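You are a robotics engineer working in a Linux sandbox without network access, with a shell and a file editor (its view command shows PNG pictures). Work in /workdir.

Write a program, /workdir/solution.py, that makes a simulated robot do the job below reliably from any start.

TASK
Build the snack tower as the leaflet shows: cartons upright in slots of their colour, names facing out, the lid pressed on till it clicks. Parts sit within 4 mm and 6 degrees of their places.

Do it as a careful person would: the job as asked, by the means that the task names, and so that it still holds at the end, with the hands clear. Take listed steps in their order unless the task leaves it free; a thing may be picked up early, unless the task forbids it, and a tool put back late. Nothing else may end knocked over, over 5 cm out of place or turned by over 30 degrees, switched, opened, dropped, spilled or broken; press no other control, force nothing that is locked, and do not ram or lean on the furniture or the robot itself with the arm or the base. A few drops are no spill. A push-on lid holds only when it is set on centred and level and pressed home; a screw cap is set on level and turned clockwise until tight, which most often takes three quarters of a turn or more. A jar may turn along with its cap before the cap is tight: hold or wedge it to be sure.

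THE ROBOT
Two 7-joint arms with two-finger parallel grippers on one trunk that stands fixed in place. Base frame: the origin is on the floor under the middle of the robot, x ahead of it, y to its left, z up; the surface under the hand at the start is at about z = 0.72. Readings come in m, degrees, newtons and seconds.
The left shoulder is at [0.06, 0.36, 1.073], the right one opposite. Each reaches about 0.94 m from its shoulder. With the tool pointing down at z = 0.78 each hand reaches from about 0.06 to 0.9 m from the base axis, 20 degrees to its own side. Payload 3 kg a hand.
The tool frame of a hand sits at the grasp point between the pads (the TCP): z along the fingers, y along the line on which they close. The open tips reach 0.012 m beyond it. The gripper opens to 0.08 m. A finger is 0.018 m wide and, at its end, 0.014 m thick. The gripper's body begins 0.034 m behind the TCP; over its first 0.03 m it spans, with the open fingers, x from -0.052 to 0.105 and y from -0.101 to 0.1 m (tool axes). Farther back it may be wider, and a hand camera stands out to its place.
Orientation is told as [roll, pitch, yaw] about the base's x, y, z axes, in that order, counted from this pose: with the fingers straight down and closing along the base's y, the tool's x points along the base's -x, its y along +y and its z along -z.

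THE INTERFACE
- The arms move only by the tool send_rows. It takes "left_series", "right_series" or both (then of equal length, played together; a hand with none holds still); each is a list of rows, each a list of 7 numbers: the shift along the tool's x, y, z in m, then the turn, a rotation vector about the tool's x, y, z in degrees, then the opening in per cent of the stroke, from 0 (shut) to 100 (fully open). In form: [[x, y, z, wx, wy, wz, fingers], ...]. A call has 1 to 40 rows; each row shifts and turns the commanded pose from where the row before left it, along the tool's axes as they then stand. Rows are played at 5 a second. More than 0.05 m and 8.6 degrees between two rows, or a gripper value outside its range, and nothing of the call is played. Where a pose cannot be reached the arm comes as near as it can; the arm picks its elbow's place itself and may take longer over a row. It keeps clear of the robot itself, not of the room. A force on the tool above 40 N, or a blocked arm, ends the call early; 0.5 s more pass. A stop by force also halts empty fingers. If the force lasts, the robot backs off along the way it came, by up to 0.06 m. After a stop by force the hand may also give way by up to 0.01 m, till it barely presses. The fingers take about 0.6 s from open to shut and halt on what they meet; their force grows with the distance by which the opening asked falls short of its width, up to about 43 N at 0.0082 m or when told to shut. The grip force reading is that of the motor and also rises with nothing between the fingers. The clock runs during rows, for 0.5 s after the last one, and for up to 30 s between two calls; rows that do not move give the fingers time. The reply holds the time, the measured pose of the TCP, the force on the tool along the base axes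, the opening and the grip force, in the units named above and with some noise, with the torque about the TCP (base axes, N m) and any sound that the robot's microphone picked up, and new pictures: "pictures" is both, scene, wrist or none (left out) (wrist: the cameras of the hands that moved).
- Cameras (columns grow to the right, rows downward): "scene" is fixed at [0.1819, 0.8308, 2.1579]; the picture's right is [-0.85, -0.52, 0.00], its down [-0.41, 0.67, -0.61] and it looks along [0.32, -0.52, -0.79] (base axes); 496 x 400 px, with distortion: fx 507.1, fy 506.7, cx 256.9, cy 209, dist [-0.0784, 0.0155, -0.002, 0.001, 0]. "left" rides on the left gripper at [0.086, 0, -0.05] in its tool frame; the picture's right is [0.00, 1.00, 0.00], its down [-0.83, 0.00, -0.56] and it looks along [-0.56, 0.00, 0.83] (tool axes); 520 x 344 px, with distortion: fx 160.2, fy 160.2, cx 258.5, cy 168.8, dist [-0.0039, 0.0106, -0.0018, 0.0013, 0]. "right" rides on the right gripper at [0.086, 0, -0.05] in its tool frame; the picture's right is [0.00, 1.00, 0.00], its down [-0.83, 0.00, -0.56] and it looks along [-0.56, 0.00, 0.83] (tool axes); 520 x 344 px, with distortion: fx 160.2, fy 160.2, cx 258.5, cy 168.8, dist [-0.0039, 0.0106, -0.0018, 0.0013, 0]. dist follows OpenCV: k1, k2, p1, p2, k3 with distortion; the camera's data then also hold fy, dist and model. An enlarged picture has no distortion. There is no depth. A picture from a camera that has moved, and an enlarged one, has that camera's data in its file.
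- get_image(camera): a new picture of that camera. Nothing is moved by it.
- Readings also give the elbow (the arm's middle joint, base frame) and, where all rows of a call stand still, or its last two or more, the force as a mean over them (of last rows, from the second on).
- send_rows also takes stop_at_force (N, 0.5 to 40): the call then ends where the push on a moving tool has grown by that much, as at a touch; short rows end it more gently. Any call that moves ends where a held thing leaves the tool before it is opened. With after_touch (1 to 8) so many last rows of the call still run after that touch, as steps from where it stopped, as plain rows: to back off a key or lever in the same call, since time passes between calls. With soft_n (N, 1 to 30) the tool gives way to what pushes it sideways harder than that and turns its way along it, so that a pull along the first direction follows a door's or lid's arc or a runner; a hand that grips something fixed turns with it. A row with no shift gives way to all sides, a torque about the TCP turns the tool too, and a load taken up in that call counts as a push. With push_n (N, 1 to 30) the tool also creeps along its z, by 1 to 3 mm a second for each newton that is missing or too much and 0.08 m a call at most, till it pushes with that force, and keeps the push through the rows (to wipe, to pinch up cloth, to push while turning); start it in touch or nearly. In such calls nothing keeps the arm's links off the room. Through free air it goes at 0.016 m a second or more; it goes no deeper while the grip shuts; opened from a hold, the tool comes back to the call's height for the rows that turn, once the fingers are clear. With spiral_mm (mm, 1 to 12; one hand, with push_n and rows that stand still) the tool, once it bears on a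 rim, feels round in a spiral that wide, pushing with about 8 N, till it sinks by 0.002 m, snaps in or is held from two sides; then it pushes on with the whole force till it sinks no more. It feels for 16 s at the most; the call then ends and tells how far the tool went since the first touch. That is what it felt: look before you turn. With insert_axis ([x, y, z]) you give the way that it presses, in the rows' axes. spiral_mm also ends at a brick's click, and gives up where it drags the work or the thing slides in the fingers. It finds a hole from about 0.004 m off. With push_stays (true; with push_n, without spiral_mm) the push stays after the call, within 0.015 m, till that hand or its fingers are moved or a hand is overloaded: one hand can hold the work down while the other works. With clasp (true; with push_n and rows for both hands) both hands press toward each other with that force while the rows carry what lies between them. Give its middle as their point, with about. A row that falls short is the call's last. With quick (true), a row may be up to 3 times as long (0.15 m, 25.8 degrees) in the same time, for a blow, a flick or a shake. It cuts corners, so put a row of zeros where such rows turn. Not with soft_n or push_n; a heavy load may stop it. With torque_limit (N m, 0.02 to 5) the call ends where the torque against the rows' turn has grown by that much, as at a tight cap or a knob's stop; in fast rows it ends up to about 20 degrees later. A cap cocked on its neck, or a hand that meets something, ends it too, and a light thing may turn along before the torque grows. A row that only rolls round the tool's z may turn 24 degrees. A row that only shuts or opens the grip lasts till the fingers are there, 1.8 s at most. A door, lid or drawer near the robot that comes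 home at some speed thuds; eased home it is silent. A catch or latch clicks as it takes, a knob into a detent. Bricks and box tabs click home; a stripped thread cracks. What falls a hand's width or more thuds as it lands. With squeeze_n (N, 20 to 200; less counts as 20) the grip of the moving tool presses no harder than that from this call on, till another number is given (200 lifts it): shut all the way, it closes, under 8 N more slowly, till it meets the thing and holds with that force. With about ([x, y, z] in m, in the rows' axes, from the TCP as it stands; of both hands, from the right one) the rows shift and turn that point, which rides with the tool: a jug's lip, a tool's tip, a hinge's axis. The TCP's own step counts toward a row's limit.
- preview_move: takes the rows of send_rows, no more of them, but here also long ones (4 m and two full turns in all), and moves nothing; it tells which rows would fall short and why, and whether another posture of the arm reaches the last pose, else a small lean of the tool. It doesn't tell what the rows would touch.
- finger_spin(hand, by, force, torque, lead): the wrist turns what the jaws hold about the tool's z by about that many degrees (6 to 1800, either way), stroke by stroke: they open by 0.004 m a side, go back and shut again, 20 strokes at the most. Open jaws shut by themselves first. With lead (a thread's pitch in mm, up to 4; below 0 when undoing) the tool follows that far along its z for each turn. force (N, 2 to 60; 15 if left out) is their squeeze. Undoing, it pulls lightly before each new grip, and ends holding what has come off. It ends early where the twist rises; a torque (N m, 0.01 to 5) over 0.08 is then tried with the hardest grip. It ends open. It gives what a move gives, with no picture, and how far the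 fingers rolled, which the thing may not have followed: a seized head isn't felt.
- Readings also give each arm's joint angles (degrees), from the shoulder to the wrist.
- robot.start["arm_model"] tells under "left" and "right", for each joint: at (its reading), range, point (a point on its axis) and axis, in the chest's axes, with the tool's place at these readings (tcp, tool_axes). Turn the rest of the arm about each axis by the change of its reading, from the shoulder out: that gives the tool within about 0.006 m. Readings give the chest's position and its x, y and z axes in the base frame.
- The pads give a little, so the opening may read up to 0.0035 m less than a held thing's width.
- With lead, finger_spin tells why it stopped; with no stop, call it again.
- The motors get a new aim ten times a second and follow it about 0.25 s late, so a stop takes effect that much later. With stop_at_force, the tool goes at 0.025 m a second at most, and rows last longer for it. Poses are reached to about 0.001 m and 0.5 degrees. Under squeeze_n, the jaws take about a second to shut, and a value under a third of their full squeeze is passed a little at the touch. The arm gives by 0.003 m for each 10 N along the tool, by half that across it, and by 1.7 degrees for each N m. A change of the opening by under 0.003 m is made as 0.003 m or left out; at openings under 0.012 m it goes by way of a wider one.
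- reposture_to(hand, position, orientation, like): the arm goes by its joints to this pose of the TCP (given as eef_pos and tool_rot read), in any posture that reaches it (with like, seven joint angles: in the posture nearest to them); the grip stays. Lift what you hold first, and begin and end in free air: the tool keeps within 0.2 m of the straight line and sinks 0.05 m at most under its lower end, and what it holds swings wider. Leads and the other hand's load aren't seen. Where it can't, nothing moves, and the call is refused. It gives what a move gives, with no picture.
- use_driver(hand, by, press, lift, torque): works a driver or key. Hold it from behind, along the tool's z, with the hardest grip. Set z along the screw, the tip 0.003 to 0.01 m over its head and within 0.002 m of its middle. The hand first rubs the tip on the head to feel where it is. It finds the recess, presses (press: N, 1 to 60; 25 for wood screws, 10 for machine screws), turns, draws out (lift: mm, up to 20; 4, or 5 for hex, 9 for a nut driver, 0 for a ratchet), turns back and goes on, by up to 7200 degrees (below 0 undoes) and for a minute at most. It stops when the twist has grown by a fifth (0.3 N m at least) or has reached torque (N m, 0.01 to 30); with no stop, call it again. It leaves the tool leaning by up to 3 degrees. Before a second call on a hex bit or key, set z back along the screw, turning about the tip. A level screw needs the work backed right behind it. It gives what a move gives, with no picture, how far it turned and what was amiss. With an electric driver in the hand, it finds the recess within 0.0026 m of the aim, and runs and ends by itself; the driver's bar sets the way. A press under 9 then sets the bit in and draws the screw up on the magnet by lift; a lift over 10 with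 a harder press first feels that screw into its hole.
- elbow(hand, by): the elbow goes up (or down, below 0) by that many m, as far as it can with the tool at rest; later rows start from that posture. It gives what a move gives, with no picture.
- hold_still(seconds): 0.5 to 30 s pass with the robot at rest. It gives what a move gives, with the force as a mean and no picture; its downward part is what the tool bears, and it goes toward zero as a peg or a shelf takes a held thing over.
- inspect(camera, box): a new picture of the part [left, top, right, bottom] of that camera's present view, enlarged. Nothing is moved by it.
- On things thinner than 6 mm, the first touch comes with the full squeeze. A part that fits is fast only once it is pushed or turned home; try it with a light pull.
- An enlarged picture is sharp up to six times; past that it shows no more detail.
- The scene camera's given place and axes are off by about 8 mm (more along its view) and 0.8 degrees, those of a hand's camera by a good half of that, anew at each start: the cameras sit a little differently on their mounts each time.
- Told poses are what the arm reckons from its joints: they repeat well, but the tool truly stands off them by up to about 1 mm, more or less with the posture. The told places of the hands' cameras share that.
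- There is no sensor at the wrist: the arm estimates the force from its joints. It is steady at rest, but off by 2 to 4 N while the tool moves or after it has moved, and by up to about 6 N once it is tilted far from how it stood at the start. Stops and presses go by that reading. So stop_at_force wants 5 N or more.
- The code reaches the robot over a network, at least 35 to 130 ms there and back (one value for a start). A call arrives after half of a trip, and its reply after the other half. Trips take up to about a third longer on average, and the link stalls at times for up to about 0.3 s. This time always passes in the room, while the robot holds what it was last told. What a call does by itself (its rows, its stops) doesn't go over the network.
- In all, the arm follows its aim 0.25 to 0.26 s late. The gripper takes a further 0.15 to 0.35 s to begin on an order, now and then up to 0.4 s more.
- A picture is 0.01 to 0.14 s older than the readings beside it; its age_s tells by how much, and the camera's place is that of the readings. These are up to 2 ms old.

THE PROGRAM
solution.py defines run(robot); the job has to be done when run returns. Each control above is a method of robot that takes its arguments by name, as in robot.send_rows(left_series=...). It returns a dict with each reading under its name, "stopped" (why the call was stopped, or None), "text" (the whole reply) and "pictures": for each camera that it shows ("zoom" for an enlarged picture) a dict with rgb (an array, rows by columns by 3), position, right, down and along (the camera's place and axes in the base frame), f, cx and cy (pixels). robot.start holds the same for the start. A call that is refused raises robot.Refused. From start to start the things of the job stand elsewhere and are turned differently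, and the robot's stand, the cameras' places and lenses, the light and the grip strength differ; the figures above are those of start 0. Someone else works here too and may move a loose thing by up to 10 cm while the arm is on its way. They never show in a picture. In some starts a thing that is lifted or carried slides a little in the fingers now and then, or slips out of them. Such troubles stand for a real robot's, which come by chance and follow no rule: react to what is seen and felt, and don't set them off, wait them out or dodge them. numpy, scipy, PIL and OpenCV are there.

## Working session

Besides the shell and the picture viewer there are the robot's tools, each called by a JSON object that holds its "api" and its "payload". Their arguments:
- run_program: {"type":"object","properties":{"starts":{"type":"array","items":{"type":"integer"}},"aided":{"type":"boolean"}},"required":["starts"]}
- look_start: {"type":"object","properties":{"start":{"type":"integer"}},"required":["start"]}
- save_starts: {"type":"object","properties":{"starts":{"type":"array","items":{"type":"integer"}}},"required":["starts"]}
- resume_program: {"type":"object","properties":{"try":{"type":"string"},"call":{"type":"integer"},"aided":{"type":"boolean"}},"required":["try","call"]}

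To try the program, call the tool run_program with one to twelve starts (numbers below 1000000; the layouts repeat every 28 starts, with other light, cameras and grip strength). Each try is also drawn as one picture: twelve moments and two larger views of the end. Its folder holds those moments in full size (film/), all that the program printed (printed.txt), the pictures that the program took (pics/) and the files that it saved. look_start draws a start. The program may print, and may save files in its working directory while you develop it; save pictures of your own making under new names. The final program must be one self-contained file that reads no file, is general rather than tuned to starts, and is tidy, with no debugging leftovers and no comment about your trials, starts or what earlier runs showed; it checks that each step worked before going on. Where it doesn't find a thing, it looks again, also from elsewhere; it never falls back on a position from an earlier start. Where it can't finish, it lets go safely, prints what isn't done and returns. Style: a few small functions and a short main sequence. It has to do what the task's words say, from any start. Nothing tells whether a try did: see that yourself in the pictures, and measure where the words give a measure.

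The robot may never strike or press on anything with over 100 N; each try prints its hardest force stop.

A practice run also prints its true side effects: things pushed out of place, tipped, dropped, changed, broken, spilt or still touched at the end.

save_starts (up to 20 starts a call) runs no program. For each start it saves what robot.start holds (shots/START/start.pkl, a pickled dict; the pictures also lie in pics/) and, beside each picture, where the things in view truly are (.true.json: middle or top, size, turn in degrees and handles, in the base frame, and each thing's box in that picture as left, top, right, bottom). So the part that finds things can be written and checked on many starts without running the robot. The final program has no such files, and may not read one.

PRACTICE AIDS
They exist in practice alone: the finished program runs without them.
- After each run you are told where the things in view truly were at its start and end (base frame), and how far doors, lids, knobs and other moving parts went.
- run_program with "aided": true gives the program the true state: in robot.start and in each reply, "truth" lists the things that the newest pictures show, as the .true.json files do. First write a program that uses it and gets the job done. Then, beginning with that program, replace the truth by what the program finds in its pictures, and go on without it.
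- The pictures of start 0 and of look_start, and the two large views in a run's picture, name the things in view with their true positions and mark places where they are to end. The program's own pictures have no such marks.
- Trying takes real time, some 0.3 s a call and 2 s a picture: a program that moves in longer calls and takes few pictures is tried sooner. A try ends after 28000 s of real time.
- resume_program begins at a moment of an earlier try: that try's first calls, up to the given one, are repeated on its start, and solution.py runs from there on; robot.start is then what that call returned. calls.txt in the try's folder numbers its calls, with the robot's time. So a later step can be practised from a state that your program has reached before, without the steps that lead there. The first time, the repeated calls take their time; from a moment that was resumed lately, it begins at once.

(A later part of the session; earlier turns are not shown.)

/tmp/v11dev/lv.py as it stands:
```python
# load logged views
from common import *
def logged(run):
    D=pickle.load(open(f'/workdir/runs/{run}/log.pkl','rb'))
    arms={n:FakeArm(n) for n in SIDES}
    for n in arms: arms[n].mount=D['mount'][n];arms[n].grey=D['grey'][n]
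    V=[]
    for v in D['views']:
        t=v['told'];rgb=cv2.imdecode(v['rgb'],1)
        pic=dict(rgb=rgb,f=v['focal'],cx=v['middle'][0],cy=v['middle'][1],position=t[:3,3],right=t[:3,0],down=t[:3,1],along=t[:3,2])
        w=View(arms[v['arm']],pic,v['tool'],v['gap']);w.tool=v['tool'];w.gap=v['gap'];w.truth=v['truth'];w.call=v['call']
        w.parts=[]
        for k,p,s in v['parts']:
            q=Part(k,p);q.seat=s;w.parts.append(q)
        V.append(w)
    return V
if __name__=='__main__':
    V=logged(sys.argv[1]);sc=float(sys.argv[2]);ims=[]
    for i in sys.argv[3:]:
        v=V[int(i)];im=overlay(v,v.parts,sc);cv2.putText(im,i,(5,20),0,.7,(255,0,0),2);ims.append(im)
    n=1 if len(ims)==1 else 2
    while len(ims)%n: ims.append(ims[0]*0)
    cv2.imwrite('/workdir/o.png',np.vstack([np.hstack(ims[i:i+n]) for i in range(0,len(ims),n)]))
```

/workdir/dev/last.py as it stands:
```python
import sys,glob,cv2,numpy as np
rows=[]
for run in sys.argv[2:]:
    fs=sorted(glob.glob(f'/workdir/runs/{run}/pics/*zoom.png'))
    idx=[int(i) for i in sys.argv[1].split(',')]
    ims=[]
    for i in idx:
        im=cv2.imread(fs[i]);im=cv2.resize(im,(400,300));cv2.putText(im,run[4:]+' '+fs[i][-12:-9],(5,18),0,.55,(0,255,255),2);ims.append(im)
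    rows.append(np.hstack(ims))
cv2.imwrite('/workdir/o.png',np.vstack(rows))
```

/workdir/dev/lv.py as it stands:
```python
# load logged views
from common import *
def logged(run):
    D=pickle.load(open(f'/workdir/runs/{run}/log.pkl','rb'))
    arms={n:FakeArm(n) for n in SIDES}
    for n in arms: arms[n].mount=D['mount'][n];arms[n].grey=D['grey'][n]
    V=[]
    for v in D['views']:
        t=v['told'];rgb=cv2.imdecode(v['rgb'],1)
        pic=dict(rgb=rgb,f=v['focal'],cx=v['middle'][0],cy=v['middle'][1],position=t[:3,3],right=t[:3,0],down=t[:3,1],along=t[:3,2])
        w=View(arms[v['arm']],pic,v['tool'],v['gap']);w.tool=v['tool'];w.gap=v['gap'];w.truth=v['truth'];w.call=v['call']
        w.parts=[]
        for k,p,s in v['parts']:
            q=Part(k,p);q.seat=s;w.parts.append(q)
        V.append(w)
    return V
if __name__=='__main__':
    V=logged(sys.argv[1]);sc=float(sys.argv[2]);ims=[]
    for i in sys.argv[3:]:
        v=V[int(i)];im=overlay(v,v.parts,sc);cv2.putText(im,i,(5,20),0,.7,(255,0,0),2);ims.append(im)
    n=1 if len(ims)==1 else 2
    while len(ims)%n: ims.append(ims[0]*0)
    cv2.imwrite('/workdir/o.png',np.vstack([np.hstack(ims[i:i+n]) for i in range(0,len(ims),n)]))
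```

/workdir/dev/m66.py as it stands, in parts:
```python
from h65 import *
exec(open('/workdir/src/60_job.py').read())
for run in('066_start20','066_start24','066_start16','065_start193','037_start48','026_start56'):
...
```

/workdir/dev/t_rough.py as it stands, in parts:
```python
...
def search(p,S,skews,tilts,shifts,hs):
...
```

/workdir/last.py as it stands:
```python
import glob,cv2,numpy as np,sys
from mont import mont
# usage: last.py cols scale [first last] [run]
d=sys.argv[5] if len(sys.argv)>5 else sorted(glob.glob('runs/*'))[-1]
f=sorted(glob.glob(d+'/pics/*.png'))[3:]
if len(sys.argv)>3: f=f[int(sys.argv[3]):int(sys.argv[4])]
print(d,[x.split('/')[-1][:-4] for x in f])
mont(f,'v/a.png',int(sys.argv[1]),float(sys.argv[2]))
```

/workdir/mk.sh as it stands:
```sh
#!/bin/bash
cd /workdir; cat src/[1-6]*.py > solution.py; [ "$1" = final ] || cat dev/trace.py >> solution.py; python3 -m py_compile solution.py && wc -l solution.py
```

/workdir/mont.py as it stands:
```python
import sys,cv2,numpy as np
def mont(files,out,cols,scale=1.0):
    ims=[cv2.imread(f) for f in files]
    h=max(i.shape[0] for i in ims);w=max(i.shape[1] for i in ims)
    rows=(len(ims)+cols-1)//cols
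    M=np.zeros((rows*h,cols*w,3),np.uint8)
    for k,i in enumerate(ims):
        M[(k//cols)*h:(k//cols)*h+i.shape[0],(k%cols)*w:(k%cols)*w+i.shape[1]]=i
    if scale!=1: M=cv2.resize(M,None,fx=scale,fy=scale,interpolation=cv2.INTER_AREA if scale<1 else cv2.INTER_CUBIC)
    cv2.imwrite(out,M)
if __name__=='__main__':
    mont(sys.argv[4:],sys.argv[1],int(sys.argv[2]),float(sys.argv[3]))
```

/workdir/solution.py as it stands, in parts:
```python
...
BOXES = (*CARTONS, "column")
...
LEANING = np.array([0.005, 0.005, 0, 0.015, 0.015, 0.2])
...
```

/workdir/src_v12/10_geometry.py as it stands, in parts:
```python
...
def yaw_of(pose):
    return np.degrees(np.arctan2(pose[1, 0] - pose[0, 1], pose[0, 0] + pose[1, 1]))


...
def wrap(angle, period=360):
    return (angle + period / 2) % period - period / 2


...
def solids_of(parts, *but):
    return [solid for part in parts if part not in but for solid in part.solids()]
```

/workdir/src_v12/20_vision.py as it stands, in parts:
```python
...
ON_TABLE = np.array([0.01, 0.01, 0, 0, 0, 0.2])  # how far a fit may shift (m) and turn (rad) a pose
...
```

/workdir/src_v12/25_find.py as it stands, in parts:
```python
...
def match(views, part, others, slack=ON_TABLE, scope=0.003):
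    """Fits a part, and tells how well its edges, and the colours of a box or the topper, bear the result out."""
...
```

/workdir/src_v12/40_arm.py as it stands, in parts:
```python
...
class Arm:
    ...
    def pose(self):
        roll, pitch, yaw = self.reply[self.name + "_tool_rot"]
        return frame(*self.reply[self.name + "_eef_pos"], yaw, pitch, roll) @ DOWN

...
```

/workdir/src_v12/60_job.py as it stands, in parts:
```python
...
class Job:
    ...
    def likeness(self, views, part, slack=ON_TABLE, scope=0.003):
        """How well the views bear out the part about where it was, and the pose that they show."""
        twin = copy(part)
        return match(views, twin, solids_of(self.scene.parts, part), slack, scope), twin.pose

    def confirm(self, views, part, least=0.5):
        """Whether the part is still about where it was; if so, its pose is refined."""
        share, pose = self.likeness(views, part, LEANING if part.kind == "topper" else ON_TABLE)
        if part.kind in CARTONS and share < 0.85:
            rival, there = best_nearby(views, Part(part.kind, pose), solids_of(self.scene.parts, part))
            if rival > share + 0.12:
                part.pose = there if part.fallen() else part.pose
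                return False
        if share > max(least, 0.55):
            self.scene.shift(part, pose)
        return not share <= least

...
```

View /workdir/o.png

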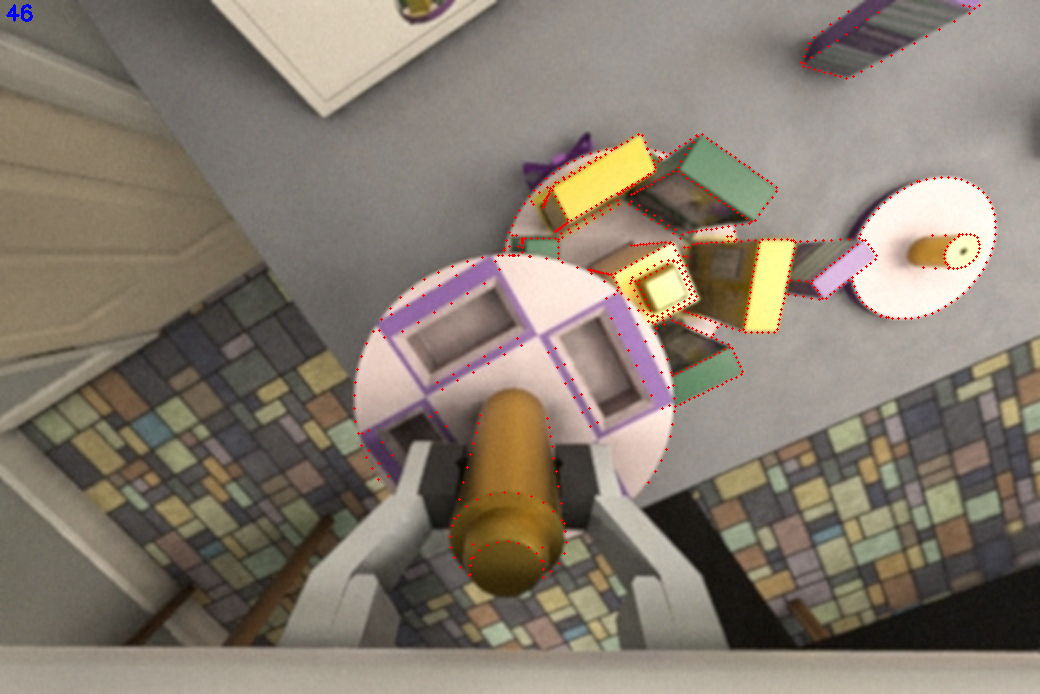

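```bash
cd /workdir/dev && cat > t_col.py <<'E'
from lv import *
import glob,re,os
rows=[]
for f in sorted(glob.glob('/workdir/runs/0[3-8]*/log.txt')):
    if not os.path.exists(f[:-3]+'pkl'): continue
    step='';c=[]
    for l in open(f):
        m=re.match(r'\s*[\d.]+ (take|put_in|put_down|survey|withdraw|empty_hands)',l)
        if m: step=m[1]
        m=re.search(r'view (\d+)',l)
        if m: v=int(m[1])
        if 'fit confirm column' in l and step=='put_in': c.append(v)
    if not c: continue
    V=logged(f.split('/')[-2]);v=V[c[-1]]
    col=next(p for p in v.parts if p.kind=='column');K=solids_of(v.parts,col)
    later=[p.pose[:2,3] for w in V[c[-1]+4:] for p in w.parts if p.kind=='small tier' and p.seat is not None]
    if len(later)<8: continue
    ref=np.median(later,0);o=[np.linalg.norm(col.pose[:2,3]-ref)*1000,0,1]
    for slack,scope in ((ON_TABLE,.003),(ON_TABLE/10,.003),(ON_TABLE*[.15,.15,0,0,0,.03],.003),(ON_TABLE/20,.003),(ON_TABLE/10,.002),(ON_TABLE*[1,1,0,0,0,0],.003)):
        t=copy(col);s=match([v],t,K,slack,scope);o+=[np.linalg.norm(t.pose[:2,3]-ref)*1000,abs(wrap(yaw_of(t.pose)-yaw_of(col.pose))),s]
    rows.append(o)
    if max(o[::3])>1.6 or o[4]>2: print(f.split('/')[-2],np.round(o,1))
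a=np.array(rows).reshape(len(rows),-1,3);print(len(a));print('mean',a.mean(0).T.round(2),'max',a.max(0).T.round(2),'min share',a[...,2].min(0).round(2),sep='\n')
E
OMP_NUM_THREADS=1 python3 t_col.py
```

```text
033_start90 [1.9 0.  1.  1.5 0.1 0.8 1.5 0.1 0.8 1.5 0.  0.8 1.4 0.1 0.8 1.5 0.1 0.8
 1.5 0.  0.8]
036_start19 [0.8 0.  1.  1.  2.9 0.9 0.4 0.8 0.9 0.5 0.1 0.9 0.5 0.3 0.9 0.4 0.8 0.9
 1.2 0.  0.9]
037_start43 [1.7 0.  1.  0.5 0.3 0.8 0.6 0.2 0.8 0.6 0.  0.8 0.9 0.1 0.8 0.6 0.2 0.8
 0.5 0.  0.8]
037_start44 [0.5 0.  1.  1.8 0.4 0.8 1.7 0.2 0.8 1.7 0.  0.8 1.4 0.1 0.8 1.7 0.2 0.8
 1.8 0.  0.8]
081_start314 [0.8 0.  1.  2.4 5.2 0.7 1.1 0.  0.7 1.4 0.  0.6 0.8 0.2 0.6 0.8 0.6 0.6
 2.5 0.  0.6]
51
mean
[[0.64 0.68 0.6  0.63 0.55 0.59 0.69]
 [0.   0.67 0.32 0.08 0.17 0.33 0.  ]
 [1.   0.8  0.8  0.8  0.8  0.8  0.8 ]]
max
[[1.93 2.4  1.68 1.72 1.43 1.68 2.46]
 [0.   5.18 0.84 0.24 0.52 0.85 0.  ]
 [1.   0.94 0.93 0.94 0.93 0.93 0.93]]
min share
[1.   0.67 0.67 0.64 0.62 0.63 0.64]
```

```bash
cd /workdir && python3 - <<'E'
p='src/60_job.py';s=open(p).read()
old='''        share, pose = self.likeness(views, part, LEANING if part.kind == "topper" else ON_TABLE)
'''
new='''        slack = ON_TABLE / 10 if part.kind in BOXES and part.seat is not None else ON_TABLE  # a seat has little play
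        share, pose = self.likeness(views, part, LEANING if part.kind == "topper" else slack)
'''
assert s.count(old)==1;open(p,'w').write(s.replace(old,new))
E
./mk.sh final && awk 'length>120' solution.py | wc -l && cp solution.py final_v13.py && cp -r src src_v13 && grep -n -i -E "open\(|pickle|truth|start[0-9]|trial|debug|TODO" solution.py; python3 - <<'E'
import ast,re
s=open('/workdir/solution.py').read();t=ast.parse(s)
names={n.name for n in ast.walk(t) if isinstance(n,(ast.FunctionDef,ast.ClassDef))}|{x.id for n in t.body if isinstance(n,ast.Assign) for g in n.targets for x in ast.walk(g) if isinstance(x,ast.Name)}|{a.asname or a.name for n in t.body if isinstance(n,(ast.Import,ast.ImportFrom)) for a in n.names}
print('unused:',[n for n in names if len(re.findall(r'\b%s\b'%n,s))<2])
E
```

```text
1623 solution.py
0
unused: ['run']
```

{"api": "run_program", "payload": {"starts": [321,322,323,324,325,326,327,328,329,330,331,342]}}

```text
start 321: the program ran to its end; ended at 646 s after 317 calls; force stops 0; side effects: none; picture: runs/082_start321/film.png
truly, at the start (base frame, m): large round tier middle [0.737, -0.011, 0.731], turned -89.0 degrees; yellow wafer carton middle [0.728, 0.243, 0.764], turned -16.0 degrees; green cracker carton middle [0.514, -0.036, 0.764], turned 140.0 degrees; yellow wafer carton middle [0.513, 0.167, 0.764], turned -37.0 degrees; green cracker carton middle [0.856, 0.143, 0.764], turned -13.0 degrees; yellow wafer carton middle [0.679, 0.113, 0.764], turned -178.0 degrees; green cracker carton middle [0.587, 0.176, 0.764], turned 105.0 degrees; gold square column middle [0.734, 0.177, 0.771], turned 158.0 degrees; small round tier middle [0.804, -0.326, 0.762], turned -89.0 degrees; purple sweet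 carton middle [0.652, -0.176, 0.755], turned 172.0 degrees; purple sweet carton middle [0.588, 0.018, 0.755], turned 174.0 degrees; purple sweet carton middle [0.658, -0.253, 0.755], turned 89.0 degrees; purple sweet carton middle [0.712, -0.244, 0.755], turned 100.0 degrees; pink thank-you topper middle [0.626, -0.295, 0.78], turned -90.0 degrees; round lid with gold knob middle [0.556, -0.141, 0.738], turned -93.0 degrees; banknote on a skewer middle [0.602, -0.45, 0.849], turned -90.0 degrees
truly, at the end (base frame, m): large round tier middle [0.736, -0.011, 0.731], turned -89.0 degrees; yellow wafer carton middle [0.776, 0.047, 0.77], turned 151.0 degrees; green cracker carton middle [0.81, -0.01, 0.77], turned 91.0 degrees; yellow wafer carton middle [0.68, -0.012, 0.77], turned -88.0 degrees; green cracker carton middle [0.711, 0.045, 0.77], turned -149.0 degrees; yellow wafer carton middle [0.778, -0.066, 0.77], turned 31.0 degrees; green cracker carton middle [0.713, -0.068, 0.77], turned -29.0 degrees; gold square column middle [0.745, -0.01, 0.777], turned 1.0 degrees; small round tier middle [0.745, -0.01, 0.858], turned -179.0 degrees; purple sweet carton middle [0.744, 0.029, 0.857], turned -179.0 degrees; purple sweet carton middle [0.784, -0.009, 0.857], turned 91.0 degrees; purple sweet carton middle [0.706, -0.01, 0.857], turned -89.0 degrees; purple sweet carton middle [0.746, -0.049, 0.857], turned 1.0 degrees; pink thank-you topper middle [0.746, -0.012, 0.96], turned -88.0 degrees; round lid with gold knob middle [0.745, -0.01, 0.912], turned -49.0 degrees; banknote on a skewer middle [0.542, -0.495, 0.849], turned -90.0 degrees
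The tower is built.

start 322: the program ran to its end; ended at 650 s after 331 calls; force stops 0; side effects: none; picture: runs/082_start322/film.png
truly, at the start (base frame, m): large round tier middle [0.754, -0.105, 0.731], turned -91.0 degrees; yellow wafer carton middle [0.605, -0.158, 0.764], turned -82.0 degrees; green cracker carton middle [0.567, 0.109, 0.764], turned -106.0 degrees; yellow wafer carton middle [0.574, -0.019, 0.764], turned 42.0 degrees; green cracker carton middle [0.545, -0.111, 0.764], turned 78.0 degrees; yellow wafer carton middle [0.884, 0.071, 0.764], turned 32.0 degrees; green cracker carton middle [0.615, 0.165, 0.764], turned -6.0 degrees; gold square column middle [0.786, 0.088, 0.771], turned 121.0 degrees; small round tier middle [0.793, -0.385, 0.762], turned 105.0 degrees; purple sweet carton middle [0.522, -0.251, 0.755], turned -22.0 degrees; purple sweet carton middle [0.674, -0.386, 0.755], turned 93.0 degrees; purple sweet carton middle [0.545, -0.182, 0.755], turned 176.0 degrees; purple sweet carton middle [0.575, -0.439, 0.755], turned 54.0 degrees; pink thank-you topper middle [0.626, -0.395, 0.78], turned -90.0 degrees; round lid with gold knob middle [0.625, -0.27, 0.738], turned -90.0 degrees; banknote on a skewer middle [0.602, -0.55, 0.849], turned -90.0 degrees
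truly, at the end (base frame, m): large round tier middle [0.754, -0.105, 0.731], turned -91.0 degrees; yellow wafer carton middle [0.698, -0.104, 0.77], turned -91.0 degrees; green cracker carton middle [0.729, -0.161, 0.77], turned -32.0 degrees; yellow wafer carton middle [0.796, -0.05, 0.77], turned 149.0 degrees; green cracker carton middle [0.732, -0.049, 0.77], turned -151.0 degrees; yellow wafer carton middle [0.794, -0.162, 0.77], turned 29.0 degrees; green cracker carton middle [0.828, -0.107, 0.77], turned 89.0 degrees; gold square column middle [0.763, -0.105, 0.777], turned 88.0 degrees; small round tier middle [0.763, -0.105, 0.858], turned -2.0 degrees; purple sweet carton middle [0.762, -0.145, 0.857], turned -2.0 degrees; purple sweet carton middle [0.764, -0.067, 0.857], turned 178.0 degrees; purple sweet carton middle [0.724, -0.104, 0.857], turned -92.0 degrees; purple sweet carton middle [0.803, -0.107, 0.857], turned 88.0 degrees; pink thank-you topper middle [0.764, -0.106, 0.96], turned -92.0 degrees; round lid with gold knob middle [0.763, -0.105, 0.912], turned -139.0 degrees; banknote on a skewer middle [0.542, -0.595, 0.849], turned -90.0 degrees
The tower is built.

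start 323: the program ran to its end; ended at 608 s after 307 calls; force stops 0; side effects: none; picture: runs/082_start323/film.png
truly, at the start (base frame, m): large round tier middle [0.796, -0.07, 0.731], turned -90.0 degrees; yellow wafer carton middle [0.541, -0.209, 0.764], turned -162.0 degrees; green cracker carton middle [0.65, -0.046, 0.764], turned -142.0 degrees; yellow wafer carton middle [0.775, 0.111, 0.764], turned -94.0 degrees; green cracker carton middle [0.613, 0.055, 0.764], turned 105.0 degrees; yellow wafer carton middle [0.679, 0.063, 0.764], turned -100.0 degrees; green cracker carton middle [0.599, 0.137, 0.764], turned 97.0 degrees; gold square column middle [0.568, -0.095, 0.771], turned -158.0 degrees; small round tier middle [0.834, -0.32, 0.762], turned 6.0 degrees; purple sweet carton middle [0.606, -0.393, 0.755], turned 133.0 degrees; purple sweet carton middle [0.766, -0.214, 0.755], turned -151.0 degrees; purple sweet carton middle [0.568, -0.016, 0.755], turned -105.0 degrees; purple sweet carton middle [0.727, -0.391, 0.755], turned -141.0 degrees; pink thank-you topper middle [0.676, -0.345, 0.78], turned -90.0 degrees; round lid with gold knob middle [0.642, -0.226, 0.738], turned -86.0 degrees; banknote on a skewer middle [0.652, -0.5, 0.849], turned -90.0 degrees
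truly, at the end (base frame, m): large round tier middle [0.782, -0.088, 0.731], turned -106.0 degrees; yellow wafer carton middle [0.836, -0.045, 0.77], turned 134.0 degrees; green cracker carton middle [0.775, -0.028, 0.77], turned -166.0 degrees; yellow wafer carton middle [0.727, -0.072, 0.77], turned -105.0 degrees; green cracker carton middle [0.743, -0.136, 0.77], turned -46.0 degrees; yellow wafer carton middle [0.805, -0.154, 0.77], turned 13.0 degrees; green cracker carton middle [0.853, -0.108, 0.77], turned 74.0 degrees; gold square column middle [0.79, -0.09, 0.777], turned -16.0 degrees; small round tier middle [0.79, -0.091, 0.858], turned -107.0 degrees; purple sweet carton middle [0.753, -0.08, 0.857], turned -106.0 degrees; purple sweet carton middle [0.779, -0.128, 0.857], turned -17.0 degrees; purple sweet carton middle [0.801, -0.053, 0.857], turned 163.0 degrees; purple sweet carton middle [0.828, -0.102, 0.857], turned 74.0 degrees; pink thank-you topper middle [0.789, -0.092, 0.96], turned -107.0 degrees; round lid with gold knob middle [0.79, -0.091, 0.912], turned 171.0 degrees; banknote on a skewer middle [0.592, -0.545, 0.849], turned -90.0 degrees
The tower is built.

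start 324: the program ran to its end; ended at 627 s after 310 calls; force stops 0; side effects: none; picture: runs/082_start324/film.png
truly, at the start (base frame, m): large round tier middle [0.696, 0.03, 0.731], turned -90.0 degrees; yellow wafer carton middle [0.546, 0.006, 0.764], turned 138.0 degrees; green cracker carton middle [0.761, 0.229, 0.764], turned -161.0 degrees; yellow wafer carton middle [0.546, 0.104, 0.764], turned -113.0 degrees; green cracker carton middle [0.511, 0.255, 0.764], turned -91.0 degrees; yellow wafer carton middle [0.678, 0.298, 0.764], turned 40.0 degrees; green cracker carton middle [0.47, 0.173, 0.764], turned 123.0 degrees; gold square column middle [0.564, 0.182, 0.771], turned 173.0 degrees; small round tier middle [0.734, -0.257, 0.762], turned 89.0 degrees; purple sweet carton middle [0.532, -0.225, 0.755], turned -148.0 degrees; purple sweet carton middle [0.693, 0.199, 0.755], turned 10.0 degrees; purple sweet carton middle [0.537, -0.304, 0.755], turned 64.0 degrees; purple sweet carton middle [0.47, -0.016, 0.755], turned 35.0 degrees; pink thank-you topper middle [0.576, -0.245, 0.78], turned -90.0 degrees; round lid with gold knob middle [0.584, -0.122, 0.738], turned -91.0 degrees; banknote on a skewer middle [0.552, -0.4, 0.849], turned -90.0 degrees
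truly, at the end (base frame, m): large round tier middle [0.696, 0.03, 0.731], turned -90.0 degrees; yellow wafer carton middle [0.738, -0.027, 0.77], turned 30.0 degrees; green cracker carton middle [0.771, 0.031, 0.77], turned 90.0 degrees; yellow wafer carton middle [0.64, 0.03, 0.77], turned -90.0 degrees; green cracker carton middle [0.672, 0.086, 0.77], turned -150.0 degrees; yellow wafer carton middle [0.737, 0.087, 0.77], turned 150.0 degrees; green cracker carton middle [0.672, -0.026, 0.77], turned -30.0 degrees; gold square column middle [0.705, 0.03, 0.777], turned 180.0 degrees; small round tier middle [0.706, 0.03, 0.858], turned 0.0 degrees; purple sweet carton middle [0.706, 0.069, 0.857], turned 180.0 degrees; purple sweet carton middle [0.667, 0.03, 0.857], turned -90.0 degrees; purple sweet carton middle [0.745, 0.029, 0.857], turned 90.0 degrees; purple sweet carton middle [0.706, -0.009, 0.857], turned 1.0 degrees; pink thank-you topper middle [0.706, 0.03, 0.96], turned -88.0 degrees; round lid with gold knob middle [0.706, 0.03, 0.912], turned 178.0 degrees; banknote on a skewer middle [0.492, -0.445, 0.849], turned -90.0 degrees
The tower is built.

start 325: the program ran to its end; ended at 709 s after 354 calls; force stops 0; side effects: none; picture: runs/082_start325/film.png
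truly, at the start (base frame, m): large round tier middle [0.73, -0.118, 0.731], turned -91.0 degrees; yellow wafer carton middle [0.545, -0.159, 0.764], turned -11.0 degrees; green cracker carton middle [0.506, 0.149, 0.764], turned -103.0 degrees; yellow wafer carton middle [0.858, 0.08, 0.764], turned 64.0 degrees; green cracker carton middle [0.55, 0.051, 0.764], turned -147.0 degrees; yellow wafer carton middle [0.757, 0.056, 0.764], turned 161.0 degrees; green cracker carton middle [0.637, 0.159, 0.764], turned -34.0 degrees; gold square column middle [0.618, 0.068, 0.771], turned -23.0 degrees; small round tier middle [0.782, -0.393, 0.762], turned -179.0 degrees; purple sweet carton middle [0.632, 0.001, 0.755], turned 168.0 degrees; purple sweet carton middle [0.518, -0.083, 0.755], turned -22.0 degrees; purple sweet carton middle [0.8, -0.286, 0.755], turned -107.0 degrees; purple sweet carton middle [0.581, -0.451, 0.755], turned 159.0 degrees; pink thank-you topper middle [0.626, -0.395, 0.78], turned -90.0 degrees; round lid with gold knob middle [0.644, -0.282, 0.738], turned -97.0 degrees; banknote on a skewer middle [0.602, -0.55, 0.849], turned -90.0 degrees
truly, at the end (base frame, m): large round tier middle [0.73, -0.118, 0.731], turned -91.0 degrees; yellow wafer carton middle [0.772, -0.062, 0.77], turned 150.0 degrees; green cracker carton middle [0.707, -0.062, 0.77], turned -151.0 degrees; yellow wafer carton middle [0.77, -0.175, 0.77], turned 28.0 degrees; green cracker carton middle [0.705, -0.174, 0.77], turned -31.0 degrees; yellow wafer carton middle [0.673, -0.117, 0.77], turned -90.0 degrees; green cracker carton middle [0.804, -0.119, 0.77], turned 90.0 degrees; gold square column middle [0.738, -0.117, 0.777], turned 179.0 degrees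; small round tier middle [0.738, -0.118, 0.858], turned 89.0 degrees; purple sweet carton middle [0.777, -0.119, 0.857], turned 89.0 degrees; purple sweet carton middle [0.699, -0.117, 0.857], turned -91.0 degrees; purple sweet carton middle [0.738, -0.157, 0.857], turned -1.0 degrees; purple sweet carton middle [0.739, -0.079, 0.857], turned 179.0 degrees; pink thank-you topper middle [0.738, -0.116, 0.96], turned -92.0 degrees; round lid with gold knob middle [0.738, -0.118, 0.912], turned -146.0 degrees; banknote on a skewer middle [0.542, -0.595, 0.849], turned -90.0 degrees
Looking again: stopped in row 4 (right hand): the held thing left the tool; the commanded pose is now the measured one
Looking again: stopped in row 4 (right hand): the held thing left the tool; the commanded pose is now the measured one
The tower is built.

start 326: the program ran to its end; ended at 918 s after 418 calls; force stops 0; side effects: none; picture: runs/082_start326/film.png
truly, at the start (base frame, m): large round tier middle [0.796, 0.03, 0.731], turned -90.0 degrees; yellow wafer carton middle [0.789, 0.245, 0.764], turned 109.0 degrees; green cracker carton middle [0.634, 0.002, 0.764], turned -94.0 degrees; yellow wafer carton middle [0.698, 0.19, 0.764], turned 34.0 degrees; green cracker carton middle [0.603, 0.251, 0.764], turned 178.0 degrees; yellow wafer carton middle [0.637, 0.091, 0.764], turned -78.0 degrees; green cracker carton middle [0.575, 0.181, 0.764], turned -6.0 degrees; gold square column middle [0.71, 0.277, 0.771], turned -57.0 degrees; small round tier middle [0.766, -0.259, 0.762], turned 97.0 degrees; purple sweet carton middle [0.583, 0.124, 0.755], turned 95.0 degrees; purple sweet carton middle [0.579, -0.228, 0.755], turned -101.0 degrees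; purple sweet carton middle [0.875, -0.106, 0.755], turned 158.0 degrees; purple sweet carton middle [0.776, -0.111, 0.755], turned 99.0 degrees; pink thank-you topper middle [0.676, -0.246, 0.78], turned -90.0 degrees; round lid with gold knob middle [0.616, -0.108, 0.738], turned -91.0 degrees; banknote on a skewer middle [0.652, -0.4, 0.849], turned -90.0 degrees
truly, at the end (base frame, m): large round tier middle [0.768, 0.066, 0.731], turned -129.0 degrees; yellow wafer carton middle [0.835, 0.083, 0.77], turned 112.0 degrees; green cracker carton middle [0.713, 0.037, 0.77], turned -69.0 degrees; yellow wafer carton middle [0.724, 0.101, 0.77], turned -130.0 degrees; green cracker carton middle [0.784, 0.124, 0.77], turned 170.0 degrees; yellow wafer carton middle [0.764, -0.004, 0.77], turned -9.0 degrees; green cracker carton middle [0.824, 0.019, 0.77], turned 50.0 degrees; gold square column middle [0.774, 0.06, 0.777], turned -130.0 degrees; small round tier middle [0.774, 0.06, 0.858], turned -130.0 degrees; purple sweet carton middle [0.744, 0.085, 0.857], turned -130.0 degrees; purple sweet carton middle [0.748, 0.031, 0.857], turned -41.0 degrees; purple sweet carton middle [0.804, 0.034, 0.857], turned 49.0 degrees; purple sweet carton middle [0.799, 0.09, 0.857], turned 139.0 degrees; pink thank-you topper middle [0.774, 0.061, 0.96], turned -131.0 degrees; round lid with gold knob middle [0.774, 0.06, 0.912], turned 136.0 degrees; banknote on a skewer middle [0.592, -0.445, 0.849], turned -90.0 degrees
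Looking again: the large tier is not where it was
Looking again: stopped in row 4 (left hand): the held thing left the tool; the commanded pose is now the measured one
The tower is built.

start 327: the program ran to its end; ended at 729 s after 368 calls; force stops 0; side effects: none; picture: runs/082_start327/film.png
truly, at the start (base frame, m): large round tier middle [0.751, -0.134, 0.731], turned -93.0 degrees; yellow wafer carton middle [0.654, 0.044, 0.764], turned 77.0 degrees; green cracker carton middle [0.634, 0.132, 0.764], turned -36.0 degrees; yellow wafer carton middle [0.728, 0.179, 0.764], turned 150.0 degrees; green cracker carton middle [0.561, 0.084, 0.764], turned -5.0 degrees; yellow wafer carton middle [0.742, 0.107, 0.764], turned 146.0 degrees; green cracker carton middle [0.702, 0.016, 0.764], turned 82.0 degrees; gold square column middle [0.839, 0.029, 0.771], turned -88.0 degrees; small round tier middle [0.773, -0.428, 0.762], turned 175.0 degrees; purple sweet carton middle [0.537, -0.138, 0.755], turned -170.0 degrees; purple sweet carton middle [0.665, -0.411, 0.755], turned 105.0 degrees; purple sweet carton middle [0.507, -0.392, 0.755], turned -66.0 degrees; purple sweet carton middle [0.582, -0.474, 0.755], turned -25.0 degrees; pink thank-you topper middle [0.626, -0.395, 0.78], turned -90.0 degrees; round lid with gold knob middle [0.55, -0.267, 0.738], turned 162.0 degrees; banknote on a skewer middle [0.602, -0.55, 0.849], turned -90.0 degrees
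truly, at the end (base frame, m): large round tier middle [0.751, -0.134, 0.731], turned -92.0 degrees; yellow wafer carton middle [0.79, -0.192, 0.77], turned 27.0 degrees; green cracker carton middle [0.724, -0.19, 0.77], turned -32.0 degrees; yellow wafer carton middle [0.695, -0.131, 0.77], turned -93.0 degrees; green cracker carton middle [0.73, -0.077, 0.77], turned -152.0 degrees; yellow wafer carton middle [0.794, -0.079, 0.77], turned 148.0 degrees; green cracker carton middle [0.824, -0.137, 0.77], turned 88.0 degrees; gold square column middle [0.76, -0.134, 0.777], turned -2.0 degrees; small round tier middle [0.76, -0.135, 0.858], turned 87.0 degrees; purple sweet carton middle [0.721, -0.133, 0.857], turned -92.0 degrees; purple sweet carton middle [0.761, -0.096, 0.857], turned 177.0 degrees; purple sweet carton middle [0.759, -0.174, 0.857], turned -3.0 degrees; pink thank-you topper middle [0.759, -0.133, 0.96], turned -94.0 degrees; round lid with gold knob middle [0.76, -0.135, 0.912], turned 118.0 degrees; banknote on a skewer middle [0.542, -0.595, 0.849], turned -90.0 degrees; banknote on a skewer middle [0.602, -0.55, 0.849], turned -90.0 degrees
Looking again: stopped in row 4 (right hand): the held thing left the tool; the commanded pose is now the measured one
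Looking again: stopped in row 5 (right hand): the held thing left the tool; the commanded pose is now the measured one
The tower is built.

start 328: the program ran to its end; ended at 569 s after 291 calls; force stops 0; side effects: none; picture: runs/082_start328/film.png
truly, at the start (base frame, m): large round tier middle [0.696, -0.07, 0.731], turned -90.0 degrees; yellow wafer carton middle [0.545, 0.079, 0.764], turned 174.0 degrees; green cracker carton middle [0.452, 0.077, 0.764], turned 85.0 degrees; yellow wafer carton middle [0.717, 0.107, 0.764], turned -20.0 degrees; green cracker carton middle [0.513, -0.025, 0.764], turned -74.0 degrees; yellow wafer carton middle [0.593, 0.159, 0.764], turned 160.0 degrees; green cracker carton middle [0.438, 0.17, 0.764], turned -80.0 degrees; gold square column middle [0.505, 0.193, 0.771], turned -139.0 degrees; small round tier middle [0.698, -0.368, 0.762], turned -81.0 degrees; purple sweet carton middle [0.526, -0.315, 0.755], turned -165.0 degrees; purple sweet carton middle [0.463, -0.372, 0.755], turned -73.0 degrees; purple sweet carton middle [0.543, -0.085, 0.755], turned 30.0 degrees; purple sweet carton middle [0.531, -0.379, 0.755], turned -108.0 degrees; pink thank-you topper middle [0.576, -0.345, 0.78], turned -90.0 degrees; round lid with gold knob middle [0.547, -0.233, 0.738], turned -90.0 degrees; banknote on a skewer middle [0.552, -0.5, 0.849], turned -90.0 degrees
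truly, at the end (base frame, m): large round tier middle [0.697, -0.07, 0.731], turned -90.0 degrees; yellow wafer carton middle [0.738, -0.013, 0.77], turned 150.0 degrees; green cracker carton middle [0.771, -0.07, 0.77], turned 91.0 degrees; yellow wafer carton middle [0.641, -0.07, 0.77], turned -90.0 degrees; green cracker carton middle [0.672, -0.012, 0.77], turned -150.0 degrees; yellow wafer carton middle [0.738, -0.127, 0.77], turned 30.0 degrees; green cracker carton middle [0.672, -0.128, 0.77], turned -30.0 degrees; gold square column middle [0.705, -0.07, 0.777], turned 90.0 degrees; small round tier middle [0.705, -0.07, 0.858], turned -180.0 degrees; purple sweet carton middle [0.705, -0.109, 0.857], turned 0.0 degrees; purple sweet carton middle [0.666, -0.07, 0.857], turned -90.0 degrees; pink thank-you topper middle [0.704, -0.071, 0.96], turned -89.0 degrees; round lid with gold knob middle [0.705, -0.07, 0.912], turned 180.0 degrees; banknote on a skewer middle [0.492, -0.545, 0.849], turned -90.0 degrees; banknote on a skewer middle [0.552, -0.5, 0.849], turned -90.0 degrees; banknote on a skewer middle [0.612, -0.545, 0.849], turned -90.0 degrees
The tower is built.

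start 329: the program ran to its end; ended at 580 s after 294 calls; force stops 0; side effects: none; picture: runs/082_start329/film.png
truly, at the start (base frame, m): large round tier middle [0.796, -0.07, 0.731], turned -90.0 degrees; yellow wafer carton middle [0.597, 0.003, 0.764], turned -164.0 degrees; green cracker carton middle [0.646, 0.182, 0.764], turned 167.0 degrees; yellow wafer carton middle [0.801, 0.086, 0.764], turned 24.0 degrees; green cracker carton middle [0.569, 0.14, 0.764], turned 75.0 degrees; yellow wafer carton middle [0.742, 0.15, 0.764], turned 120.0 degrees; green cracker carton middle [0.563, -0.116, 0.764], turned 124.0 degrees; gold square column middle [0.597, 0.071, 0.771], turned 138.0 degrees; small round tier middle [0.824, -0.269, 0.762], turned -22.0 degrees; purple sweet carton middle [0.718, -0.34, 0.755], turned 96.0 degrees; purple sweet carton middle [0.632, -0.372, 0.755], turned 137.0 degrees; purple sweet carton middle [0.564, -0.293, 0.755], turned 42.0 degrees; purple sweet carton middle [0.593, -0.179, 0.755], turned -103.0 degrees; pink thank-you topper middle [0.676, -0.346, 0.78], turned -90.0 degrees; round lid with gold knob middle [0.675, -0.22, 0.738], turned -90.0 degrees; banknote on a skewer middle [0.592, -0.545, 0.849], turned -90.0 degrees
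truly, at the end (base frame, m): large round tier middle [0.738, -0.07, 0.731], turned -90.0 degrees; yellow wafer carton middle [0.779, -0.127, 0.77], turned 30.0 degrees; green cracker carton middle [0.715, -0.014, 0.77], turned -150.0 degrees; yellow wafer carton middle [0.681, -0.071, 0.77], turned -90.0 degrees; green cracker carton middle [0.714, -0.127, 0.77], turned -30.0 degrees; yellow wafer carton middle [0.779, -0.015, 0.77], turned 150.0 degrees; green cracker carton middle [0.812, -0.071, 0.77], turned 90.0 degrees; gold square column middle [0.747, -0.07, 0.777], turned 0.0 degrees; small round tier middle [0.746, -0.071, 0.858], turned 180.0 degrees; purple sweet carton middle [0.746, -0.031, 0.857], turned 180.0 degrees; purple sweet carton middle [0.785, -0.07, 0.857], turned 90.0 degrees; purple sweet carton middle [0.707, -0.07, 0.857], turned -90.0 degrees; purple sweet carton middle [0.746, -0.11, 0.857], turned 1.0 degrees; pink thank-you topper middle [0.747, -0.071, 0.96], turned -90.0 degrees; round lid with gold knob middle [0.746, -0.071, 0.912], turned 177.0 degrees; banknote on a skewer middle [0.592, -0.545, 0.849], turned -90.0 degrees
The tower is built.

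start 330: the program ran to its end; ended at 600 s after 295 calls; force stops 0; side effects: none; picture: runs/082_start330/film.png
truly, at the start (base frame, m): large round tier middle [0.696, 0.03, 0.731], turned -90.0 degrees; yellow wafer carton middle [0.47, -0.061, 0.764], turned 114.0 degrees; green cracker carton middle [0.498, 0.153, 0.764], turned 75.0 degrees; yellow wafer carton middle [0.684, 0.171, 0.764], turned 170.0 degrees; green cracker carton middle [0.532, 0.008, 0.764], turned -31.0 degrees; yellow wafer carton middle [0.683, 0.282, 0.764], turned -114.0 degrees; green cracker carton middle [0.435, 0.076, 0.764], turned -65.0 degrees; gold square column middle [0.538, 0.216, 0.771], turned 84.0 degrees; small round tier middle [0.725, -0.238, 0.762], turned -95.0 degrees; purple sweet carton middle [0.455, -0.219, 0.755], turned 153.0 degrees; purple sweet carton middle [0.712, -0.14, 0.755], turned -16.0 degrees; purple sweet carton middle [0.555, 0.071, 0.755], turned -119.0 degrees; purple sweet carton middle [0.459, -0.282, 0.755], turned -71.0 degrees; pink thank-you topper middle [0.576, -0.246, 0.78], turned -90.0 degrees; round lid with gold knob middle [0.575, -0.12, 0.738], turned -90.0 degrees; banknote on a skewer middle [0.552, -0.4, 0.849], turned -90.0 degrees
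truly, at the end (base frame, m): large round tier middle [0.696, 0.03, 0.731], turned -90.0 degrees; yellow wafer carton middle [0.737, 0.087, 0.77], turned 150.0 degrees; green cracker carton middle [0.672, -0.026, 0.77], turned -30.0 degrees; yellow wafer carton middle [0.64, 0.03, 0.77], turned -90.0 degrees; green cracker carton middle [0.77, 0.03, 0.77], turned 90.0 degrees; yellow wafer carton middle [0.737, -0.027, 0.77], turned 30.0 degrees; green cracker carton middle [0.672, 0.086, 0.77], turned -150.0 degrees; gold square column middle [0.705, 0.03, 0.777], turned 90.0 degrees; small round tier middle [0.705, 0.03, 0.858], turned 91.0 degrees; purple sweet carton middle [0.666, 0.03, 0.857], turned -89.0 degrees; purple sweet carton middle [0.705, -0.009, 0.857], turned 0.0 degrees; purple sweet carton middle [0.705, 0.069, 0.857], turned -179.0 degrees; purple sweet carton middle [0.745, 0.03, 0.857], turned 90.0 degrees; pink thank-you topper middle [0.705, 0.028, 0.96], turned -91.0 degrees; round lid with gold knob middle [0.705, 0.03, 0.912], turned -179.0 degrees; banknote on a skewer middle [0.492, -0.445, 0.849], turned -90.0 degrees
The tower is built.

start 331: the program ran to its end; ended at 851 s after 418 calls; force stops 0; side effects: none; picture: runs/082_start331/film.png
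truly, at the start (base frame, m): large round tier middle [0.795, 0.049, 0.731], turned -90.0 degrees; yellow wafer carton middle [0.744, 0.186, 0.764], turned 179.0 degrees; green cracker carton middle [0.788, 0.231, 0.764], turned -174.0 degrees; yellow wafer carton middle [0.589, 0.036, 0.764], turned 141.0 degrees; green cracker carton middle [0.766, 0.292, 0.764], turned 148.0 degrees; yellow wafer carton middle [0.673, 0.187, 0.764], turned -40.0 degrees; green cracker carton middle [0.575, 0.29, 0.764], turned 79.0 degrees; gold square column middle [0.685, 0.253, 0.771], turned -175.0 degrees; small round tier middle [0.821, -0.182, 0.762], turned -82.0 degrees; purple sweet carton middle [0.65, 0.037, 0.755], turned 93.0 degrees; purple sweet carton middle [0.597, -0.322, 0.755], turned 170.0 degrees; purple sweet carton middle [0.845, -0.326, 0.755], turned -44.0 degrees; purple sweet carton middle [0.579, -0.032, 0.755], turned 177.0 degrees; pink thank-you topper middle [0.676, -0.246, 0.78], turned -90.0 degrees; round lid with gold knob middle [0.677, -0.122, 0.738], turned -92.0 degrees; banknote on a skewer middle [0.652, -0.4, 0.849], turned -90.0 degrees
truly, at the end (base frame, m): large round tier middle [0.768, 0.055, 0.731], turned -127.0 degrees; yellow wafer carton middle [0.834, 0.074, 0.77], turned 113.0 degrees; green cracker carton middle [0.714, 0.023, 0.77], turned -66.0 degrees; yellow wafer carton middle [0.767, -0.016, 0.77], turned -6.0 degrees; green cracker carton middle [0.782, 0.113, 0.77], turned 173.0 degrees; yellow wafer carton middle [0.722, 0.089, 0.77], turned -126.0 degrees; green cracker carton middle [0.827, 0.01, 0.77], turned 54.0 degrees; gold square column middle [0.774, 0.049, 0.777], turned -37.0 degrees; small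 round tier middle [0.774, 0.049, 0.858], turned -129.0 degrees; purple sweet carton middle [0.75, 0.019, 0.857], turned -39.0 degrees; purple sweet carton middle [0.744, 0.073, 0.857], turned -129.0 degrees; purple sweet carton middle [0.805, 0.024, 0.857], turned 51.0 degrees; purple sweet carton middle [0.799, 0.08, 0.857], turned 141.0 degrees; pink thank-you topper middle [0.773, 0.049, 0.96], turned -128.0 degrees; round lid with gold knob middle [0.774, 0.049, 0.912], turned -88.0 degrees; banknote on a skewer middle [0.592, -0.445, 0.849], turned -90.0 degrees
Looking again: the yellow did not go in
The tower is built.

start 342: the program ran to its end; ended at 730 s after 346 calls; force stops 0; side effects: none; picture: runs/082_start342/film.png
truly, at the start (base frame, m): large round tier middle [0.776, -0.003, 0.731], turned 90.0 degrees; yellow wafer carton middle [0.571, -0.143, 0.764], turned -21.0 degrees; green cracker carton middle [0.54, -0.218, 0.764], turned -86.0 degrees; yellow wafer carton middle [0.624, 0.007, 0.764], turned -142.0 degrees; green cracker carton middle [0.589, 0.16, 0.764], turned 72.0 degrees; yellow wafer carton middle [0.801, 0.171, 0.764], turned -26.0 degrees; green cracker carton middle [0.776, -0.154, 0.764], turned -157.0 degrees; gold square column middle [0.604, -0.062, 0.771], turned -96.0 degrees; small round tier middle [0.909, -0.419, 0.762], turned -165.0 degrees; purple sweet carton middle [0.715, -0.438, 0.755], turned 39.0 degrees; purple sweet carton middle [0.684, -0.158, 0.755], turned 106.0 degrees; purple sweet carton middle [0.623, -0.483, 0.755], turned 1.0 degrees; purple sweet carton middle [0.803, -0.247, 0.755], turned -133.0 degrees; pink thank-you topper middle [0.676, -0.395, 0.78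], turned -90.0 degrees; round lid with gold knob middle [0.639, -0.265, 0.738], turned -102.0 degrees; banknote on a skewer middle [0.652, -0.55, 0.849], turned -90.0 degrees
truly, at the end (base frame, m): large round tier middle [0.748, -0.043, 0.731], turned 90.0 degrees; yellow wafer carton middle [0.804, -0.043, 0.77], turned 90.0 degrees; green cracker carton middle [0.675, -0.043, 0.77], turned -89.0 degrees; yellow wafer carton middle [0.707, -0.1, 0.77], turned -30.0 degrees; green cracker carton middle [0.772, 0.013, 0.77], turned 150.0 degrees; yellow wafer carton middle [0.707, 0.013, 0.77], turned -150.0 degrees; green cracker carton middle [0.772, -0.099, 0.77], turned 31.0 degrees; gold square column middle [0.74, -0.043, 0.777], turned -90.0 degrees; small round tier middle [0.74, -0.043, 0.858], turned -179.0 degrees; purple sweet carton middle [0.779, -0.042, 0.857], turned 90.0 degrees; purple sweet carton middle [0.74, -0.081, 0.857], turned 0.0 degrees; purple sweet carton middle [0.701, -0.043, 0.857], turned -90.0 degrees; purple sweet carton middle [0.74, -0.004, 0.857], turned -179.0 degrees; pink thank-you topper middle [0.741, -0.044, 0.96], turned 92.0 degrees; round lid with gold knob middle [0.74, -0.043, 0.912], turned 32.0 degrees; banknote on a skewer middle [0.592, -0.595, 0.849], turned -90.0 degrees
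Looking again: stopped in row 4 (right hand): the held thing left the tool; the commanded pose is now the measured one
The tower is built.
```

```bash
cd /workdir && cmp solution.py final_v13.py && echo same && python3 dev/last.py -11,-9 082_start327 082_start328; ls runs/082_start331 runs/082_start331/pics | head -80; cat runs/082_start331/printed.txt
```

```text
same
runs/082_start331:
calls.txt
film
film.png
pics
printed.txt
solution.py

runs/082_start331/pics:
000_left.json
000_left.png
000_right.json
000_right.png
000_scene.json
000_scene.png
004_zoom.json
004_zoom.png
006_zoom.json
006_zoom.png
009_zoom.json
009_zoom.png
011_zoom.json
011_zoom.png
015_zoom.json
015_zoom.png
018_zoom.json
018_zoom.png
020_zoom.json
020_zoom.png
023_zoom.json
023_zoom.png
026_zoom.json
026_zoom.png
028_zoom.json
028_zoom.png
031_zoom.json
031_zoom.png
036_zoom.json
036_zoom.png
038_zoom.json
038_zoom.png
041_zoom.json
041_zoom.png
046_zoom.json
046_zoom.png
054_zoom.json
054_zoom.png
056_zoom.json
056_zoom.png
065_zoom.json
065_zoom.png
068_zoom.json
068_zoom.png
075_zoom.json
075_zoom.png
079_zoom.json
079_zoom.png
088_zoom.json
088_zoom.png
091_zoom.json
091_zoom.png
098_zoom.json
098_zoom.png
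102_zoom.json
102_zoom.png
108_zoom.json
108_zoom.png
111_zoom.json
111_zoom.png
116_zoom.json
116_zoom.png
120_zoom.json
120_zoom.png
124_zoom.json
124_zoom.png
129_zoom.json
129_zoom.png
133_zoom.json
133_zoom.png
137_zoom.json
Looking again: the yellow did not go in
The tower is built.
```

```bash
cd /workdir && cat dev/last.py
```

```text
import sys,glob,cv2,numpy as np
rows=[]
for run in sys.argv[2:]:
    fs=sorted(glob.glob(f'/workdir/runs/{run}/pics/*zoom.png'))
    idx=[int(i) for i in sys.argv[1].split(',')]
    ims=[]
    for i in idx:
        im=cv2.imread(fs[i]);im=cv2.resize(im,(400,300));cv2.putText(im,run[4:]+' '+fs[i][-12:-9],(5,18),0,.55,(0,255,255),2);ims.append(im)
    rows.append(np.hstack(ims))
cv2.imwrite('/workdir/o.png',np.vstack(rows))
```

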